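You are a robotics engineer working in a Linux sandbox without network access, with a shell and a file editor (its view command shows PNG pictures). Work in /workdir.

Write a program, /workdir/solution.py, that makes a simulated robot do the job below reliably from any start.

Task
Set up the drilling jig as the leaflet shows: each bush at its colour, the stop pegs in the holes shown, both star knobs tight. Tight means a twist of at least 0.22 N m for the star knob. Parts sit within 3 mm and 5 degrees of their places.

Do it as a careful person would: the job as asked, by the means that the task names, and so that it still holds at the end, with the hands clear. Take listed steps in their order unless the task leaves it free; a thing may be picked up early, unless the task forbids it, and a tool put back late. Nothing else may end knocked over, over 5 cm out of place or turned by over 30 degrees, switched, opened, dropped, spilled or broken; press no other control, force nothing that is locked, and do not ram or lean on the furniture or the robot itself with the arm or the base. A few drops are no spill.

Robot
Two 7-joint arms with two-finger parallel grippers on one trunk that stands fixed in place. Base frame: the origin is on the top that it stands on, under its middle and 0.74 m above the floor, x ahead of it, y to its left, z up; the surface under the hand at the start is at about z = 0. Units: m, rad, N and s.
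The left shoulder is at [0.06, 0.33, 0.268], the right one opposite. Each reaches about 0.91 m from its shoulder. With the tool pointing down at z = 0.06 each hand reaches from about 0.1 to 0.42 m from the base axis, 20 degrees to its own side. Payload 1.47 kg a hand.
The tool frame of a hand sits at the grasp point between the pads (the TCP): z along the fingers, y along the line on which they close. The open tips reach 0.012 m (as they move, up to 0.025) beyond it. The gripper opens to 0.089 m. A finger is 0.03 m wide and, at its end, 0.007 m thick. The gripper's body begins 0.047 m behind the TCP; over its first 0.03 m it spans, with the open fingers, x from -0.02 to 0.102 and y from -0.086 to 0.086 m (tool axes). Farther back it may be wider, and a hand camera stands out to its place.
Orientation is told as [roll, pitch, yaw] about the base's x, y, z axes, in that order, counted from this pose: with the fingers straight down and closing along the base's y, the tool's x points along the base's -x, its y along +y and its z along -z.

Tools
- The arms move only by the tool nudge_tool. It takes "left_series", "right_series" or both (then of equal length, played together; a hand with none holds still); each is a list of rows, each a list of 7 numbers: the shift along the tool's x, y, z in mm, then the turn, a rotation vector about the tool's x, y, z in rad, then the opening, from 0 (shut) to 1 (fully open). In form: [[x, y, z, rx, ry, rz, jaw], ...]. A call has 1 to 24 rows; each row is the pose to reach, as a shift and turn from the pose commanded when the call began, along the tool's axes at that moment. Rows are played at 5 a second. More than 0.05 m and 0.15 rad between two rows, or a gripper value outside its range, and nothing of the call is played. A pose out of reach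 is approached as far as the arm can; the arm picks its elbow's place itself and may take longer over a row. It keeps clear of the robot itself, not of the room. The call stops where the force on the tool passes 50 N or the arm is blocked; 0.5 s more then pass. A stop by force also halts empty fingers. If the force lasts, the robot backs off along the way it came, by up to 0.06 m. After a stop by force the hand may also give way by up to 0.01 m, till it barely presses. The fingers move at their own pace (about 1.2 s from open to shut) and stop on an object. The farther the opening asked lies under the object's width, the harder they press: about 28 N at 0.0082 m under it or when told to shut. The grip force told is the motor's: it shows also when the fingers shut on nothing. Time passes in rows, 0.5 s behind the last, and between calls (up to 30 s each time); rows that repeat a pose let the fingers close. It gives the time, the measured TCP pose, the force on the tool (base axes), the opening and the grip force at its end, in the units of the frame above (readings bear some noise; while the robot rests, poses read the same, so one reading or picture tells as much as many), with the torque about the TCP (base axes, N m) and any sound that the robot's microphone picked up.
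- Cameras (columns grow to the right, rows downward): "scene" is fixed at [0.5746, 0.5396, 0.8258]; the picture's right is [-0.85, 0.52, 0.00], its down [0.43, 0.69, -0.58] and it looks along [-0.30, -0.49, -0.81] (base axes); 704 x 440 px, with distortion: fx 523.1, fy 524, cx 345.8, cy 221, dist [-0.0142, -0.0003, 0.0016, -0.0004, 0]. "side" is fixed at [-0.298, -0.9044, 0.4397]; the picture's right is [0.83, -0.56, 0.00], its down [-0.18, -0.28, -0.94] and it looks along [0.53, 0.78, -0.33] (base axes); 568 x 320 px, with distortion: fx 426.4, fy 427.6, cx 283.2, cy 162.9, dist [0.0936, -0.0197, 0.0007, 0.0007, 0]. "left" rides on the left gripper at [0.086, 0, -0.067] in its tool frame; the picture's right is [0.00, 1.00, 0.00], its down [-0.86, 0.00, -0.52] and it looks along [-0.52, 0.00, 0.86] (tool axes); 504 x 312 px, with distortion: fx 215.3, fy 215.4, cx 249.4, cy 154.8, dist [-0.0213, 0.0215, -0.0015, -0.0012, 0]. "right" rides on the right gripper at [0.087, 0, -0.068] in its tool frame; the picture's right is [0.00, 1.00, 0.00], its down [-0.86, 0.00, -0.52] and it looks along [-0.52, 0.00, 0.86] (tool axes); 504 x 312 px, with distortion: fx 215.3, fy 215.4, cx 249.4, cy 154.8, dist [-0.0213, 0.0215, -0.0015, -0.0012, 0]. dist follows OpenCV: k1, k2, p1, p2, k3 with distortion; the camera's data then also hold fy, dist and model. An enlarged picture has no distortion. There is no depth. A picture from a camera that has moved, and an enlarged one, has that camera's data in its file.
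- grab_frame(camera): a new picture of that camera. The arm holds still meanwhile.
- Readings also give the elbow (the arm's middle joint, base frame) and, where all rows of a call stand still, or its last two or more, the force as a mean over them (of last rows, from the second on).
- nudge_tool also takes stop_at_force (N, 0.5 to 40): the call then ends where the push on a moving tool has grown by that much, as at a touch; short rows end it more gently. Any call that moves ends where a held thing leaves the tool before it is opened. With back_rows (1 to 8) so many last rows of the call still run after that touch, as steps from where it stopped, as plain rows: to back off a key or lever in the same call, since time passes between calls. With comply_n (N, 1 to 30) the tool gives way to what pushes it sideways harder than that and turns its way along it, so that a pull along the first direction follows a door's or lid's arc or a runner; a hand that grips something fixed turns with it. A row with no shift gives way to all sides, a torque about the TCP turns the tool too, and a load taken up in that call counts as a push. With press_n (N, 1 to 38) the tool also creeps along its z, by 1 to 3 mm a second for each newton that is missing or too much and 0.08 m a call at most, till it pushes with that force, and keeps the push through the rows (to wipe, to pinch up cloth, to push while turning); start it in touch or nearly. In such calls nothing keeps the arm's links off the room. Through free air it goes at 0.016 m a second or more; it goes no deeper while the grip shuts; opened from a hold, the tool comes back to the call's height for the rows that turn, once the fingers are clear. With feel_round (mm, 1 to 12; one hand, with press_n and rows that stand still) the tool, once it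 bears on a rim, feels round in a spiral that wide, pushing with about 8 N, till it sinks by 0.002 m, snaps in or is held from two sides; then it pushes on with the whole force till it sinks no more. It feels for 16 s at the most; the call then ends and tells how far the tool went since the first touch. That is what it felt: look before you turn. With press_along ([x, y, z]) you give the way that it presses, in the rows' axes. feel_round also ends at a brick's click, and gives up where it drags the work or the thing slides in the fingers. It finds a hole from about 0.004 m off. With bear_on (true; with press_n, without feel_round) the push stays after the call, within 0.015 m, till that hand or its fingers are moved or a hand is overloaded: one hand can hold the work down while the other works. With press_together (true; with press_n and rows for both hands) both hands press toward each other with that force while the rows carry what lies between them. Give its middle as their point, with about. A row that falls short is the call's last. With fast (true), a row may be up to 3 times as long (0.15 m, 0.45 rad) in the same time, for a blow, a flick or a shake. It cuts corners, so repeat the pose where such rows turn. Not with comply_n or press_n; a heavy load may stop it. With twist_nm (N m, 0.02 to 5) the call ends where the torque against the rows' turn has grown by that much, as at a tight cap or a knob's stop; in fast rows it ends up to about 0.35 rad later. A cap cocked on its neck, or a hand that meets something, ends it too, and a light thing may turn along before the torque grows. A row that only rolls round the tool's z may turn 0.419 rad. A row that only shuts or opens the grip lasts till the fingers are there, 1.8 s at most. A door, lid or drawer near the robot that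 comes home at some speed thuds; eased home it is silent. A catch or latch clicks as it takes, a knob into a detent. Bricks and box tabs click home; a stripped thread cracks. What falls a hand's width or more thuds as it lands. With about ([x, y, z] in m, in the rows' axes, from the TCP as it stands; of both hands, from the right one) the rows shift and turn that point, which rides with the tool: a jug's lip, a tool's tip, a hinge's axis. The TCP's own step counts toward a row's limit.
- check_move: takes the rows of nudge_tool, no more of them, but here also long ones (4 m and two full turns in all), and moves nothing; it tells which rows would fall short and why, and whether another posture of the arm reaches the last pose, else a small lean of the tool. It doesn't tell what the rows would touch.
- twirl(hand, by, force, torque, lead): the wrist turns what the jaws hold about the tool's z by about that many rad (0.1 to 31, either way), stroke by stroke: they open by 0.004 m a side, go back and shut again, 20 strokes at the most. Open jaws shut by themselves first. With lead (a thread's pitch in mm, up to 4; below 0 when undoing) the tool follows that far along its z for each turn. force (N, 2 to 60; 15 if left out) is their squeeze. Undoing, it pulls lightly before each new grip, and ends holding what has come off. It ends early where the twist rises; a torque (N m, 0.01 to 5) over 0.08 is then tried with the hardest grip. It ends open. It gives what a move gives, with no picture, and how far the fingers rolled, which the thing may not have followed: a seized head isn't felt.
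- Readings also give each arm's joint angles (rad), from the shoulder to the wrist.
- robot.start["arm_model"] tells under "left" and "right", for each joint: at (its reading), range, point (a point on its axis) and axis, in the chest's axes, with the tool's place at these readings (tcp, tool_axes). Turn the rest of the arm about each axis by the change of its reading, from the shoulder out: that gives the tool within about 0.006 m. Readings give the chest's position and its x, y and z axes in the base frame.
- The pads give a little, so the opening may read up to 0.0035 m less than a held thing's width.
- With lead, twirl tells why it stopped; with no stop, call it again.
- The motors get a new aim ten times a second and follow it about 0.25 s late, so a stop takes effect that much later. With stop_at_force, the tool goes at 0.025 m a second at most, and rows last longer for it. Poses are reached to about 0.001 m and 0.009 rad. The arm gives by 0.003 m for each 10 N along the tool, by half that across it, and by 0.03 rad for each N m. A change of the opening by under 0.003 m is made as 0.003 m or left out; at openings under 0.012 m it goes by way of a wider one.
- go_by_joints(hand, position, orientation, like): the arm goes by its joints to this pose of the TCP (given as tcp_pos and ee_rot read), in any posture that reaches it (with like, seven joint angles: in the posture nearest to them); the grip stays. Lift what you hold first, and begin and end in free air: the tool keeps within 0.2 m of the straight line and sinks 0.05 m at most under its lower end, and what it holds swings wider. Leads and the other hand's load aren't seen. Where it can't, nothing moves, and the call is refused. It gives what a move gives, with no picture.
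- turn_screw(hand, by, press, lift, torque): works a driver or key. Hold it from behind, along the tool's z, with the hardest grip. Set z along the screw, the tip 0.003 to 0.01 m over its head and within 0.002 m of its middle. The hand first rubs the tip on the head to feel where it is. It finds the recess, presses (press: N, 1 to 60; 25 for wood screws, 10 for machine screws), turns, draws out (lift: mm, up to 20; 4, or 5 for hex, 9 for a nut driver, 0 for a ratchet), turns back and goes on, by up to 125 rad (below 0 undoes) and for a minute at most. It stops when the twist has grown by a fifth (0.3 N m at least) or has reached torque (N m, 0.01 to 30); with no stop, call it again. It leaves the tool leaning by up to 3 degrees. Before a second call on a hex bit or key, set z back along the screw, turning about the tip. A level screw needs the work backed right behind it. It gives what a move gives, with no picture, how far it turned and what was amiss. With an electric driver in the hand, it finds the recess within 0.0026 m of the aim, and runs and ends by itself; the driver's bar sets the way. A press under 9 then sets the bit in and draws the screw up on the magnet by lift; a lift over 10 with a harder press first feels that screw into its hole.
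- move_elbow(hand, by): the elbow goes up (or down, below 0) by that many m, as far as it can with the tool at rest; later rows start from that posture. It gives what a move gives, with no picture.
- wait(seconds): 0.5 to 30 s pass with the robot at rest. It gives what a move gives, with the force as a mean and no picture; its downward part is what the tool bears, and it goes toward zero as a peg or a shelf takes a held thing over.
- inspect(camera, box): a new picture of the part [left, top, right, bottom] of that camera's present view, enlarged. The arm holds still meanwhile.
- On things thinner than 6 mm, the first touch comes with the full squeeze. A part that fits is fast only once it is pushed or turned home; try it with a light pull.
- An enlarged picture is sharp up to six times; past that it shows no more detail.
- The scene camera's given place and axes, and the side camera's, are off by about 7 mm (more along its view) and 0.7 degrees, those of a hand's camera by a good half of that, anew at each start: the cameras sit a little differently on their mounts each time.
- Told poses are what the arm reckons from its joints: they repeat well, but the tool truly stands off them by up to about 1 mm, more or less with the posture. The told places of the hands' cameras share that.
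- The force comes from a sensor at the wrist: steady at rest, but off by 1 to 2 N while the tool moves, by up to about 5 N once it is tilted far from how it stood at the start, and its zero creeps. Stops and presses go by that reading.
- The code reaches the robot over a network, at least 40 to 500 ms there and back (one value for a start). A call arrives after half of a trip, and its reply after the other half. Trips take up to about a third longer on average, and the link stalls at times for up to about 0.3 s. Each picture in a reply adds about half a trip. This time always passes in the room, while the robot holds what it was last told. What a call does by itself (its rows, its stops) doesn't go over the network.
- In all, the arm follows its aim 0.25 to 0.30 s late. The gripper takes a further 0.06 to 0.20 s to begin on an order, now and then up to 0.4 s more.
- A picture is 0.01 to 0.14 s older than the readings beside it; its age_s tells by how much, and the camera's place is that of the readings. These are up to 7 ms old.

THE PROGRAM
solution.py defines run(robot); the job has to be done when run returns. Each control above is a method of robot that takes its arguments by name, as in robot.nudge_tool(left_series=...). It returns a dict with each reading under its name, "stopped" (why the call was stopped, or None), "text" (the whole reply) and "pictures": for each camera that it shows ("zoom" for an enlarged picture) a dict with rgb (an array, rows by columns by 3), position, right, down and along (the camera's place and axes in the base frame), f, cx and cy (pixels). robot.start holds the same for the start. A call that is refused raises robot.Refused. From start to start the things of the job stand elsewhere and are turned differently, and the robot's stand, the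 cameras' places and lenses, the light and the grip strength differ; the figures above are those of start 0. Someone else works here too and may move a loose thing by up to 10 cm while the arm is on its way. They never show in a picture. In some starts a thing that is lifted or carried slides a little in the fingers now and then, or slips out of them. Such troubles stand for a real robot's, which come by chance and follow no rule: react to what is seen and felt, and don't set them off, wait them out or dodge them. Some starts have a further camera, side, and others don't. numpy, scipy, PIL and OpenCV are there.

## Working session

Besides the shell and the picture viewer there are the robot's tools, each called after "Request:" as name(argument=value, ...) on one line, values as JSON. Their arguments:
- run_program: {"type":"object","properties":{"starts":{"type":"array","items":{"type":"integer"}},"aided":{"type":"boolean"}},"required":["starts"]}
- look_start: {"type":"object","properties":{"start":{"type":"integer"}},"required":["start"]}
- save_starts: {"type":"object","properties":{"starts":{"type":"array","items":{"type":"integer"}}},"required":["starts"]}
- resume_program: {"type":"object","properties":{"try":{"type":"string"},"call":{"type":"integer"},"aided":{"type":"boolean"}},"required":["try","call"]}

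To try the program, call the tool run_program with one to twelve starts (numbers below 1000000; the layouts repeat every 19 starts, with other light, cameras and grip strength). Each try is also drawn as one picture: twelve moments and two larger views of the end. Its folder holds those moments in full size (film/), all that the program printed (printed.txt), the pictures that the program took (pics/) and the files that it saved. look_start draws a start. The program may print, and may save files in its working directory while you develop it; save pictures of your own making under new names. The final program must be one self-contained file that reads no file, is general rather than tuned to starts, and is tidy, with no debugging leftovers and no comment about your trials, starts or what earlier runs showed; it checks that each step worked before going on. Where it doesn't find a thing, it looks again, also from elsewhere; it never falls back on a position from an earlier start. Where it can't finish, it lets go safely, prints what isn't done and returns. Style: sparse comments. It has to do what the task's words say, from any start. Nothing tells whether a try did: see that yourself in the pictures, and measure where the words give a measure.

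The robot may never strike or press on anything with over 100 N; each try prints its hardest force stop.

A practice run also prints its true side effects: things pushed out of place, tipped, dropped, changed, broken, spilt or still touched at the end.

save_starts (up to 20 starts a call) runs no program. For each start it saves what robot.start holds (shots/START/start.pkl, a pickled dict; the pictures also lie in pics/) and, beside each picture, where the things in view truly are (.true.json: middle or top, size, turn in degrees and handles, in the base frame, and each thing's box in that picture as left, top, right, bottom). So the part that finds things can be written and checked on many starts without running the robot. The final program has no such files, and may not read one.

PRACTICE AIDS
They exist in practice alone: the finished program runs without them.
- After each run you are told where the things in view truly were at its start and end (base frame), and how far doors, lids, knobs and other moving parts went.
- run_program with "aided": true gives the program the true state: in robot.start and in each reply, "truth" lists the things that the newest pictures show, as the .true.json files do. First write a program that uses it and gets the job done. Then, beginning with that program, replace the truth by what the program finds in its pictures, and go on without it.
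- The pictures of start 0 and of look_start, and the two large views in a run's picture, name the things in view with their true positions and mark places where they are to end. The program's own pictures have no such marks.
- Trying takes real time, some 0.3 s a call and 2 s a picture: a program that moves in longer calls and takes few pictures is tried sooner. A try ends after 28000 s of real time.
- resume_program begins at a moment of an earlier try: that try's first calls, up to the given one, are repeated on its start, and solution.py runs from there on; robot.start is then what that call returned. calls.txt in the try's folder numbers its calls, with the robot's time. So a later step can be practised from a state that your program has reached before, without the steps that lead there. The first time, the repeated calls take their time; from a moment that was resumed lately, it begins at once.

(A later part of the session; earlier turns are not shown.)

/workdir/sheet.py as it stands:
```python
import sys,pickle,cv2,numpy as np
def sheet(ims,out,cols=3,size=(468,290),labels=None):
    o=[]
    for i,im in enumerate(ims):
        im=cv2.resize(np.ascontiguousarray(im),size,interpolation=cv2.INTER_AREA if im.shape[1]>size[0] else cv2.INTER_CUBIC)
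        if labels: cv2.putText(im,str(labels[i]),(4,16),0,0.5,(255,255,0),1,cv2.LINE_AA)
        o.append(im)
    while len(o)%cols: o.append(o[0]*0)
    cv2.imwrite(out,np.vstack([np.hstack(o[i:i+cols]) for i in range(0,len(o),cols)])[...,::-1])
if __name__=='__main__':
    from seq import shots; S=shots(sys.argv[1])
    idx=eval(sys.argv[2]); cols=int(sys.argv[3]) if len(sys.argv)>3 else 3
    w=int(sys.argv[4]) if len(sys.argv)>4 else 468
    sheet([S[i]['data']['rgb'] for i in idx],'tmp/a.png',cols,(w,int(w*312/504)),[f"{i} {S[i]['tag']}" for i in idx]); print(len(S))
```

```bash
cd /workdir && awk '/^STEP fence/{on=1} /^STEP riser/{on=0} on' runs/024_start172/log.txt | grep -v tried | cut -c1-200
```

```text
STEP fence (32, 0, 5) 0
plans fence 18 3.94 r g0.42 lean1.57 gap38 r0.367 tw1.3 | 4.00 r g0.42 lean1.57 gap38 r0.367 tw-1.9 | 4.15 l g0.42 lean1.57 gap38 r0.564 tw-0.3
   #151 r go_by_joints 1.8s t=335.3 0  p [ 372.4 -137.8  149. ] F [-0.3  0.4  0.3] gap 88.8 q [ 0.54 -0.23  0.01  2.52 -0.    0.85 -1.26] 
   #153 r nudge_tool 0.9s t=337.2 2  p [ 372.5 -137.8  148.9] F [-0.3  0.4  0.4] gap 58.0 
   #154 r picture 64 pick.look_again zoom 1.4
again fence 0.75 [0.075 0.058 0.   ] 0.3
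   #155 r nudge_tool 3.0s t=343.4 13 {'stop_at_force': 5} p [ 373.  -139.3   29.4] F [-0.3  0.   0.3] gap 38.0 
   #156 r nudge_tool 1.1s t=344.9 2  p [ 373.1 -139.3   29.3] F [-0.3  0.3  0.5] gap 23.9 
   #157 r picture 65 pick.note_hold zoom 1.1
hold fence 0.8 0.82 [-0.815 -0.055 -0.014] [0.235 0.291 0.148]
   #158 r nudge_tool 1.6s t=347.0 3 {'stop_at_force': 35} p [ 373.1 -139.5   54.1] F [-0.1  0.3 -0.4] gap 23.9 
   #159 r nudge_tool 1.3s t=348.1 2  p [ 372.8 -139.1   94.6] F [-0.1  0.6 -0.5] gap 23.9 
   #161 r nudge_tool 1.1s t=349.8 2  p [ 372.  -139.7  150. ] F [ 0.   0.6 -0.7] gap 23.9 
   #162 r go_by_joints 2.7s t=352.5 0  p [275.8   2.5 333.1] F [-0.6  0.1 -0.2] gap 23.9 q [ 0.74 -0.68  0.01  2.58  0.81  0.85  0.33] 
   #163 l go_by_joints 1.9s t=354.6 0  p [328.4  86.2 386.3] F [ 0.9  0.3 -0.3] gap 88.8 q [ 0.3  -0.67 -0.    2.39  0.79  1.28  0.12] 
   #165 l nudge_tool 1.3s t=356.6 2  p [328.3  86.3 386.4] F [0.7 0.5 0. ] gap 48.1 
   #166 r picture 66 hand_over.has_slid zoom 1.0
held fence 0.86 [ 0.061 -0.165  0.439] [-0.196 -0.284 -0.048] across 0.34 along 0.32
   #167 r picture 67 advance.hand_over zoom 1.0
   #168 l picture 68 advance.hand_over zoom 1.3
meeting 0.86 [ 0.063 -0.321  0.526] [-0.259  0.103  0.144]
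   #169 l nudge_tool 3.4s t=361.5 9 {'stop_at_force': 5} p [326.1  29.2 329.7] F [1.  0.2 0. ] gap 29.6 
   #170 l nudge_tool 1.7s t=363.3 2  p [326.   29.2 329.6] F [ 0.8  0.9 -0.1] gap 18.1 
   #171 r nudge_tool 1.2s t=364.6 2  p [276.1   2.4 332.8] F [-0.4  0.2  0.4] gap 35.9 
   #172 r nudge_tool 3.4s t=368.6 8 {'stop_at_force': 8} p [278.3 -54.  389.5] F [-0.4 -0.1  0. ] gap 35.9 
   #173 l picture 69 hand_over.note_hold zoom 1.3
hold fence 0.87 0.86 [ 0.172  0.123 -0.002] [-0.234  0.38  -0.144]
   #174 r go_by_joints 2.5s t=371.2 0  p [ 200.4 -330.4  560.4] F [0.  0.5 0.2] gap 35.9 q [ 0.   -0.7  -0.    1.56 -0.    2.27  0.  ] 
   #175 l go_by_joints 2.4s t=373.4 0  p [286.6 -25.1 149.3] F [-0.1  0.1  0.4] gap 18.1 q [ 0.96 -0.05  0.05  2.34 -0.01  0.86 -0.56] 
   #176 l nudge_tool 0.9s t=374.4 1  p [287.2 -25.7 105.7] F [-0.3  0.2  0.3] gap 18.1 
   #178 l picture 70 bring.has_slid zoom 1.1
held fence 0.87 [-0.524 -0.279  0.571] [ 0.252 -0.539 -0.015] across 0.31 along 0.76
   #179 l picture 71 advance.bring zoom 2.4
base 0.96 [-0.145 -0.204 -0.237] 0.0
   #180 l nudge_tool 1.0s t=376.2 1  p [287.  -25.4 100.3] F [-0.3  0.4  0.5] gap 18.1 
   #181 l nudge_tool 2.1s t=378.4 4 {'stop_at_force': 4} p [286.8 -25.1  63.3] F [-0.3  0.1  0.4] gap 18.1 
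   #182 l nudge_tool 1.0s t=379.5 2  p [286.8 -25.2  63.6] F [-0.5  0.   0.5] gap 18.1 
   #183 l nudge_tool 2.2s t=382.0 8 {'stop_at_force': 3} p [287.2 -25.8  48.2] F [-0.3  0.3  2. ] gap 18.1 
   #184 l nudge_tool 1.1s t=383.1 2  p [287.4 -26.1  48.1] F [-0.8  2.7  6.4] gap 18.1 
   #185 l nudge_tool 1.2s t=384.3 2  p [287.6 -25.8  48. ] F [-0.4  1.1  8.5] gap 18.1 
>> probe fence [ 0.764 -0.484  0.543] depth 12.5 tool x [-0.002 -1.   ]
   #186 l nudge_tool 1.2s t=385.4 2  p [287.6 -25.5  48.2] F [-0.5  1.2  2.1] gap 18.1 
>> in fence [ 0.764 -0.184  0.743] 0.5 x err 0.18 y err -0.76
   #187 l nudge_tool 1.2s t=387.0 2  p [287.6 -25.8  48.2] F [-0.3  0.6  0.7] gap 25.2 
   #188 l nudge_tool 1.1s t=388.9 4 {'stop_at_force': 6} p [287.4 -25.7  78. ] F [-0.3  0.   0.1] gap 25.2 
   #189 l nudge_tool 1.1s t=390.2 3  p [286.5 -26.  168. ] F [-0.3  0.3  0.6] gap 25.2 
   #190 l nudge_tool 1.0s t=392.0 2  p [287.  -25.9 168. ] F [-0.5  0.1  0.5] gap 48.1 
   #191 l picture 72 settle.find_in_seat zoom 1.3
base 0.96 [-0.001 -0.387  0.009] 0.04
>> seen fence 0.9 0.56 [-0.067  0.129 -1.752] 1.3 -0.1
```

```bash
cd /workdir && grep -n "50 N\|passed\|overload\|backed off" runs/024_start171/log.txt | cut -c1-300; n=$(grep -n "50 N\|passed\|overload\|backed off" runs/024_start171/log.txt | head -1 | cut -d: -f1); sed -n "$((n-22)),$((n+14))p" runs/024_start171/log.txt | grep -v tried | cut -c1-220
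```

```text
579:   #374 l nudge_tool 1.8s t=578.7 3 {'stop_at_force': 3} p [313.6 100.6 105.8] F [ 0.5 -0.3 -0.8] gap 35.3 stopped in row 3 (left hand): the force on the tool passed its limit at 50 N (the readings are from after the stop) [=meas]
   #353 r go_by_joints 1.1s t=553.7 0  p [ 199.6 -329.8  560.3] F [ 0.1  0.2 -0.5] gap 64.8 q [ 0.   -0.7  -0.    1.57  0.    2.27  0.  ] 
   #354 l go_by_joints 1.6s t=556.1 0  p [ 139.4 -140.5  340. ] F [ 0.5 -0.2 -0.1] gap 54.5 q [ 1.26 -0.01  0.14  1.73  0.    1.42  0.36] 
   #355 l nudge_tool 0.9s t=558.0 6  p [ 140.3 -139.9  103.2] F [ 0.6 -0.2 -0.9] gap 54.5 
   #357 l nudge_tool 1.0s t=559.5 2  p [ 140.5 -140.1  103.5] F [ 0.6 -0.5 -0.5] gap 69.6 
   #358 l picture 82 pick.look_again zoom 2.6
again knob 0.75 [-0.245  1.331  0.   ] 0.3
   #359 l nudge_tool 2.3s t=563.4 8 {'stop_at_force': 5} p [ 140.1 -138.4   33.8] F [ 0.7 -0.4 -0.2] gap 49.7 
   #360 l nudge_tool 1.8s t=565.1 2  p [ 140.1 -138.5   33.9] F [ 0.6 -0.4  0.2] gap 34.3 
   #361 l picture 83 pick.note_hold zoom 3.7
hold knob 0.77 0.81 [-0.747 -0.443 -0.014] [-0.262  0.173  0.172]
   #362 l nudge_tool 2.7s t=566.9 3 {'stop_at_force': 35} p [ 140.3 -138.9   58.8] F [ 0.6 -0.4 -0.8] gap 34.3 
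   #363 l nudge_tool 1.9s t=567.9 2  p [ 139.7 -138.1   98.4] F [ 0.8 -0.3 -0.6] gap 34.3 
   #365 l nudge_tool 1.7s t=569.1 2  p [ 139.8 -137.6  150.6] F [ 0.8 -0.2 -0.9] gap 34.3 
   #366 l go_by_joints 3.9s t=571.5 0  p [315.7  99.  152. ] F [ 0.8 -0.5 -0.8] gap 34.3 q [ 0.73 -0.31  0.01  2.58 -0.01  0.88 -0.3 ] 
   #368 l picture 84 bring.has_slid zoom 2.6
held knob 0.81 [-0.179 -0.035  0.184] [-0.032 -0.096 -0.191] across 0.04 along 0.26
   #369 l picture 85 advance.bring zoom 1.7
base 0.98 [ 0.447 -0.118 -0.006] 0.07
   #370 l nudge_tool 2.3s t=573.5 1  p [315.4  99.6 146.5] F [ 0.5  0.  -0.6] gap 34.3 
   #371 l nudge_tool 3.3s t=575.6 4 {'stop_at_force': 4} p [316.1  99.6 109.7] F [ 0.7 -0.1 -0.6] gap 34.3 
   #372 l nudge_tool 1.3s t=576.6 2  p [316.   99.6 109.9] F [ 0.6 -0.4 -0.7] gap 34.3 
   #373 l nudge_tool 1.2s t=577.5 1 {'stop_at_force': 6} p [316.   99.6 109.9] F [ 0.6 -0.3 -0.6] gap 34.3 
   #374 l nudge_tool 1.8s t=578.7 3 {'stop_at_force': 3} p [313.6 100.6 105.8] F [ 0.5 -0.3 -0.8] gap 35.3 stopped in row 3 (left hand): the force on the tool passed its limit at 50 N (the readings are from after the sto
   #375 l nudge_tool 1.6s t=579.7 2  p [313.6 100.7 105.9] F [ 0.8 -0.4 -0.6] gap 35.3 
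   #376 l nudge_tool 1.5s t=580.8 2  p [314.3 100.6 105.4] F [ 2.6  0.4 -0.2] gap 34.3 
   #377 l nudge_tool 1.6s t=581.8 2  p [314.3 100.6 105.4] F [0.9 1.1 2.4] gap 34.3 
   #378 l nudge_tool 1.7s t=582.9 2  p [314.3 100.6 105.4] F [-0.1  2.1  4.8] gap 34.3 
>> probe knob [-1.255  0.885 -1.226] x err -1.4 y err 0.64
   #379 l nudge_tool 4.1s t=585.2 8 {'twist_nm': 0.4} p [315.  100.8 105.1] F [3.5 2.8 3.9] gap 34.3 q [ 0.8  -0.21 -0.05  2.66 -0.05  0.71 -1.06] 
   #380 l nudge_tool 1.6s t=586.2 2  p [315.  100.8 105.1] F [ 2.2 -1.5 -3.3] gap 34.3 
   #381 l nudge_tool 2.4s t=587.6 7 {'stop_at_force': 4} p [315.  100.8 105.1] F [ 0.6 -0.1 -0.9] gap 34.3 stopped in row 4 (left hand): touch [line]
   #382 l nudge_tool 1.9s t=588.7 2  p [315.  100.8 105.1] F [ 0.6 -0.4 -0.5] gap 34.3 
   #383 l nudge_tool 1.4s t=590.1 2  p [315.  100.8 105. ] F [ 0.7 -0.3 -0.4] gap 49.7 
   #384 l nudge_tool 3.0s t=594.2 17  p [314.9 100.4 104.9] F [ 0.5 -0.5 -0.3] gap 49.7 
   #385 l twirl 52.1s t=637.7 0 {'by': 12.0, 'force': 20, 'torque': 0.4, 'lead': 1.25} p [314.9 100.1 103.1] F [ 0.7 -0.2  0. ] gap 54.7 fingers rolled: 12.008 | strokes: 5
>> twirl None 12.008 [-0.88   0.361  4.978]
   #386 l nudge_tool 1.5s t=638.9 2  p [314.9 100.1 103. ] F [ 0.7 -0.1 -0.1] gap 49.9 
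```

```bash
cd /workdir && grep -n "fence" runs/024_start172/log.txt | head -40 | cut -c1-160; grep -n "picture" runs/024_start172/log.txt | sed -n 30,50p | cut -c1-80; python3 sheet.py runs/024_start172 "[35,36,37,38,64,65,66,67,68,69,70,72]" 4 400; grep -h "passed its limit" runs/0{18,19,20,21,22,24}_*/log.txt | cut -c1-140
```

```text
133:candidates fence [(0.62, [366.0, -117.0, 12.0]), (0.41, [-109.0, -90.0, 25.0]), (0.38, [356.0, -254.0, 27.0]), (0.36, [361.0, -357.0, 40.0]), (0.36, [-109.0
137:      tried fence 0.59 0.79 [ 367.254 -114.627    9.836] 90
138:      tried fence 0.57 0.44 [ 366.959 -114.738   12.717] 175
139:      tried fence 0.52 0.74 [ 367.125 -114.605    9.54 ] 90
140:      tried fence 0.47 0.42 [ 376.183 -115.913   26.508] 2
143:      tried fence 0.59 0.47 [ 365.032 -111.846   15.565] 90
144:      tried fence 0.54 0.35 [ 363.658 -110.47    18.537] 174
145:      tried fence 0.53 0.45 [ 364.836 -111.035   15.401] 90
146:      tried fence 0.45 0.5 [ 362.633 -113.852   38.045] 5
149:      tried fence 0.65 0.49 [ 369.14  -118.922   15.401] 90
150:      tried fence 0.55 0.45 [ 369.276 -119.54    15.353] 90
151:      tried fence 0.54 0.46 [ 369.769 -117.368   14.069] 176
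152:      tried fence 0.52 0.5 [ 370.638 -115.387   30.291] 6
155:      tried fence 0.31 0.2 [-134.849 -100.921   12.067] 180
156:      tried fence 0.28 0.2 [-128.652 -102.837   25.045] 0
159:      tried fence 0.25 0.18 [ 367.224 -263.961   35.13 ] 178
160:      tried fence 0.25 0.15 [ 363.388 -267.484   36.743] 0
161:      tried fence 0.25 0.24 [ 362.03  -261.86    31.847] 90
162:      tried fence 0.24 0.22 [ 361.929 -262.008   31.977] 90
163:      tried fence 0.24 0.24 [ 361.589 -262.003   20.626] 180
164:      tried fence 0.23 0.14 [ 360.04  -267.085   35.149] 1
167:      tried fence 0.3 0.3 [ 365.709 -350.415   34.157] 3
168:      tried fence 0.29 0.23 [ 362.058 -351.088   35.978] 3
169:      tried fence 0.27 0.15 [ 360.196 -354.81    35.876] 178
170:      tried fence 0.27 0.29 [ 361.756 -351.62    22.603] 180
171:      tried fence 0.26 0.33 [ 360.785 -351.341   31.055] 90
172:      tried fence 0.24 0.25 [ 360.89  -353.163   31.382] 90
176:      tried fence 0.2 0.14 [-133.395 -339.099   12.634] 179
177:      tried fence 0.16 0.14 [-135.181 -360.787   26.181] 2
178:      tried fence 0.15 0.1 [-129.646 -333.99    10.049] 90
179:      tried fence 0.15 0.1 [-129.579 -335.891    9.446] 90
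180:      tried fence 0.15 0.14 [-133.518 -356.298   13.508] 179
181:      tried fence 0.14 0.15 [-135.123 -344.329   25.659] 1
185:      tried fence 0.24 0.26 [ 362.287 -334.651   22.599] 180
186:      tried fence 0.23 0.17 [ 363.286 -334.066   40.2  ] 1
187:      tried fence 0.23 0.25 [ 362.272 -279.176   24.137] 179
188:      tried fence 0.22 0.19 [ 362.199 -335.654   34.241] 2
189:      tried fence 0.22 0.26 [ 361.418 -279.762   31.518] 90
190:      tried fence 0.21 0.16 [ 364.35  -332.781   31.924] 90
307:candidates fence [(0.65, [366.0, -112.0, 9.0]), (0.36, [356.0, -352.0, 40.0]), (0.33, [-114.0, -538.0, 25.0]), (0.33, [-125.0, 74.0, 12.0]), (0.32, [345.0, 
77:   #71 r picture 29 glance.overview zoom 1.0
80:   #73 r picture 30 pursue.examine zoom 1.2
86:   #76 l picture 31 pursue.examine zoom 1.2
95:   #78 l picture 32 pursue.examine zoom 3.7
116:   #81 l picture 33 pursue.examine zoom 3.2
136:   #84 r picture 34 pursue.examine zoom 1.3
142:   #86 r picture 35 confirmed.examine zoom 1.3
148:   #88 r picture 36 confirmed.examine zoom 1.3
154:   #90 r picture 37 pursue.examine zoom 2.9
158:   #92 r picture 38 pursue.examine zoom 1.5
166:   #95 r picture 39 pursue.examine zoom 1.3
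175:   #98 r picture 40 pursue.examine zoom 1.3
184:   #101 r picture 41 pursue.examine zoom 1.3
194:   #104 l picture 42 pursue.examine zoom 2.2
199:   #106 l picture 43 pursue.examine zoom 2.1
205:   #109 r picture 44 pursue.examine zoom 2.4
223:   #111 r picture 45 pursue.examine zoom 2.8
241:   #113 r picture 46 pursue.examine zoom 2.9
246:   #115 r picture 47 pursue.examine zoom 2.4
253:   #117 r picture 48 pursue.examine zoom 2.8
259:   #119 r picture 49 confirmed.examine zoom 2.9
150
   #599 l nudge_tool 0.9s t=892.9 3  p [ 364.9 -149.6   94.7] F [ 0.4  0.3 -0.2] gap 7.1 stopped in row 2 (left hand): the force on the tool
TROUBLE the left arm was stopped on its way: stopped in row 2 (left hand): the force on the tool passed its limit at 56 N (the readings are 
   #424 l nudge_tool 1.7s t=642.6 4 {'stop_at_force': 35} p [315.3 313.9  44.9] F [-0.6  0.   2.3] gap 0.0 stopped in row 2 (left hand): the
   #374 l nudge_tool 1.8s t=578.7 3 {'stop_at_force': 3} p [313.6 100.6 105.8] F [ 0.5 -0.3 -0.8] gap 35.3 stopped in row 3 (left hand): the
```

View /workdir/tmp/a.png

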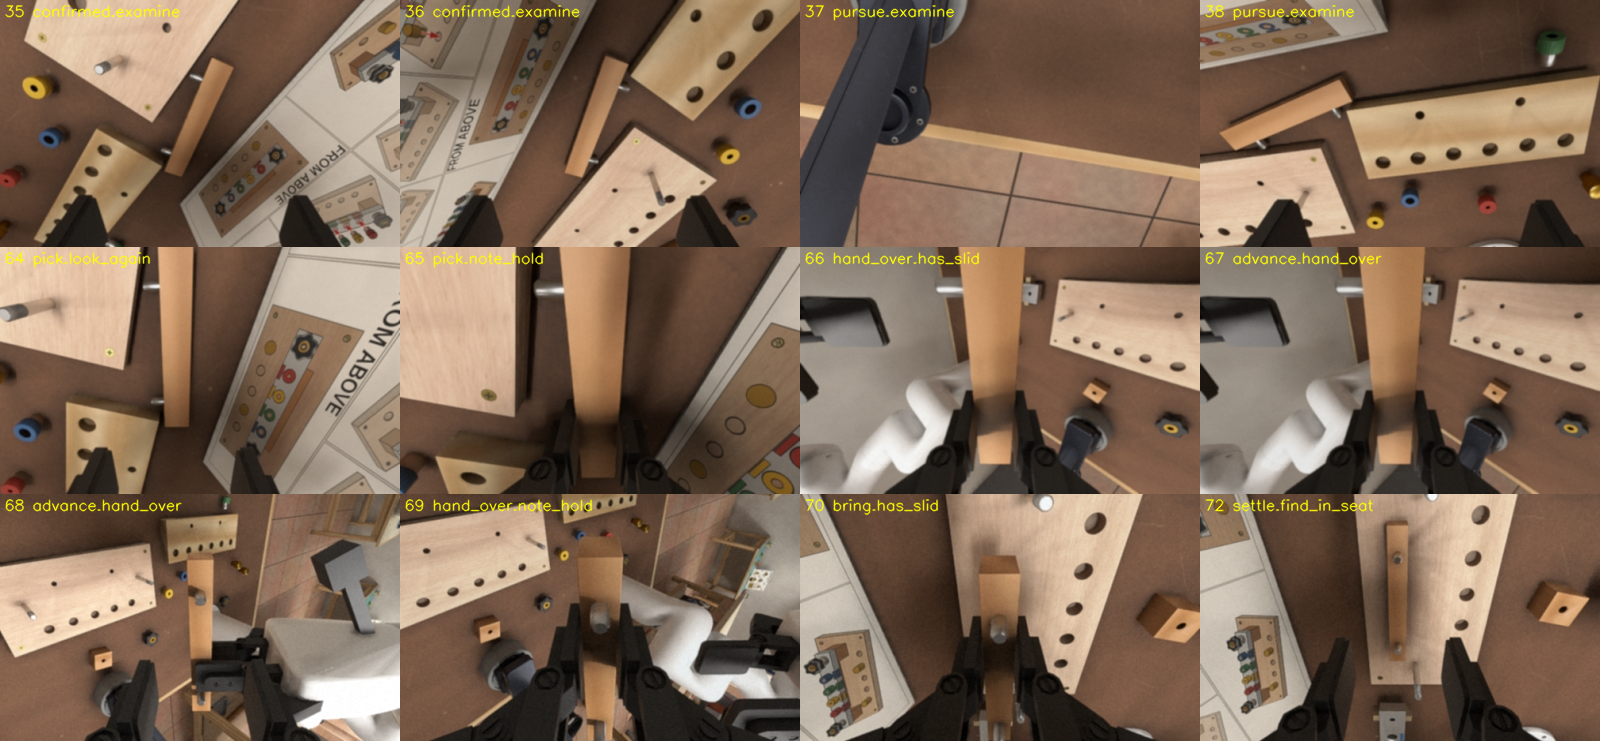

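```bash
cd /workdir && wc -l src/*.py && cat mk
```

```text
shots now in shots.seq (seq.shots(run)); 4 starts run in parallel in 30 min; tm.py = time per step
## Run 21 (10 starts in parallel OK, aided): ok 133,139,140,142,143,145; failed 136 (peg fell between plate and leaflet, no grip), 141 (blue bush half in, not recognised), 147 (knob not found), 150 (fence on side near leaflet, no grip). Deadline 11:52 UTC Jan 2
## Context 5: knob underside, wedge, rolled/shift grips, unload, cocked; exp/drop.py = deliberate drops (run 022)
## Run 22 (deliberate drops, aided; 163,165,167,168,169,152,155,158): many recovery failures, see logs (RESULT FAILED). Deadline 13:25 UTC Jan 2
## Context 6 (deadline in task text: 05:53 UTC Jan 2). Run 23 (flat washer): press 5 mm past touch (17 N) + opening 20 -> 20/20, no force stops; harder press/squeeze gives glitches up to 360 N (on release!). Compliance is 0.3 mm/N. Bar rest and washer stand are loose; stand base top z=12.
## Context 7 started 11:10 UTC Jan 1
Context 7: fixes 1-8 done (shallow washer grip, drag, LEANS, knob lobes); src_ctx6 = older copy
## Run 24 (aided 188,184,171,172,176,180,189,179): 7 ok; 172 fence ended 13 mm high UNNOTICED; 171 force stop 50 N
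    13 src/00_head.py
   113 src/10_geom.py
   125 src/12_solids.py
   166 src/14_parts.py
    55 src/20_chain.py
   182 src/22_arm.py
   164 src/24_room.py
    98 src/30_fit.py
   155 src/32_find.py
   312 src/40_eyes.py
   226 src/50_grips.py
   187 src/52_hands.py
   223 src/54_fitter.py
   153 src/60_job.py
  2172 total
#!/bin/bash
cd /workdir
python3 - "$@" <<'PY'
import sys,glob
parts=[open(f).read().strip('\n') for f in sorted(glob.glob('src/*.py'))]
open('lib.py','w').write('\n\n\n'.join(parts)+'\n')
parts+=[open(f).read().strip('\n') for f in sys.argv[1:]]
open('solution.py','w').write('\n\n\n'.join(parts)+'\n')
PY
python3 -m py_compile solution.py && wc -l solution.py
```

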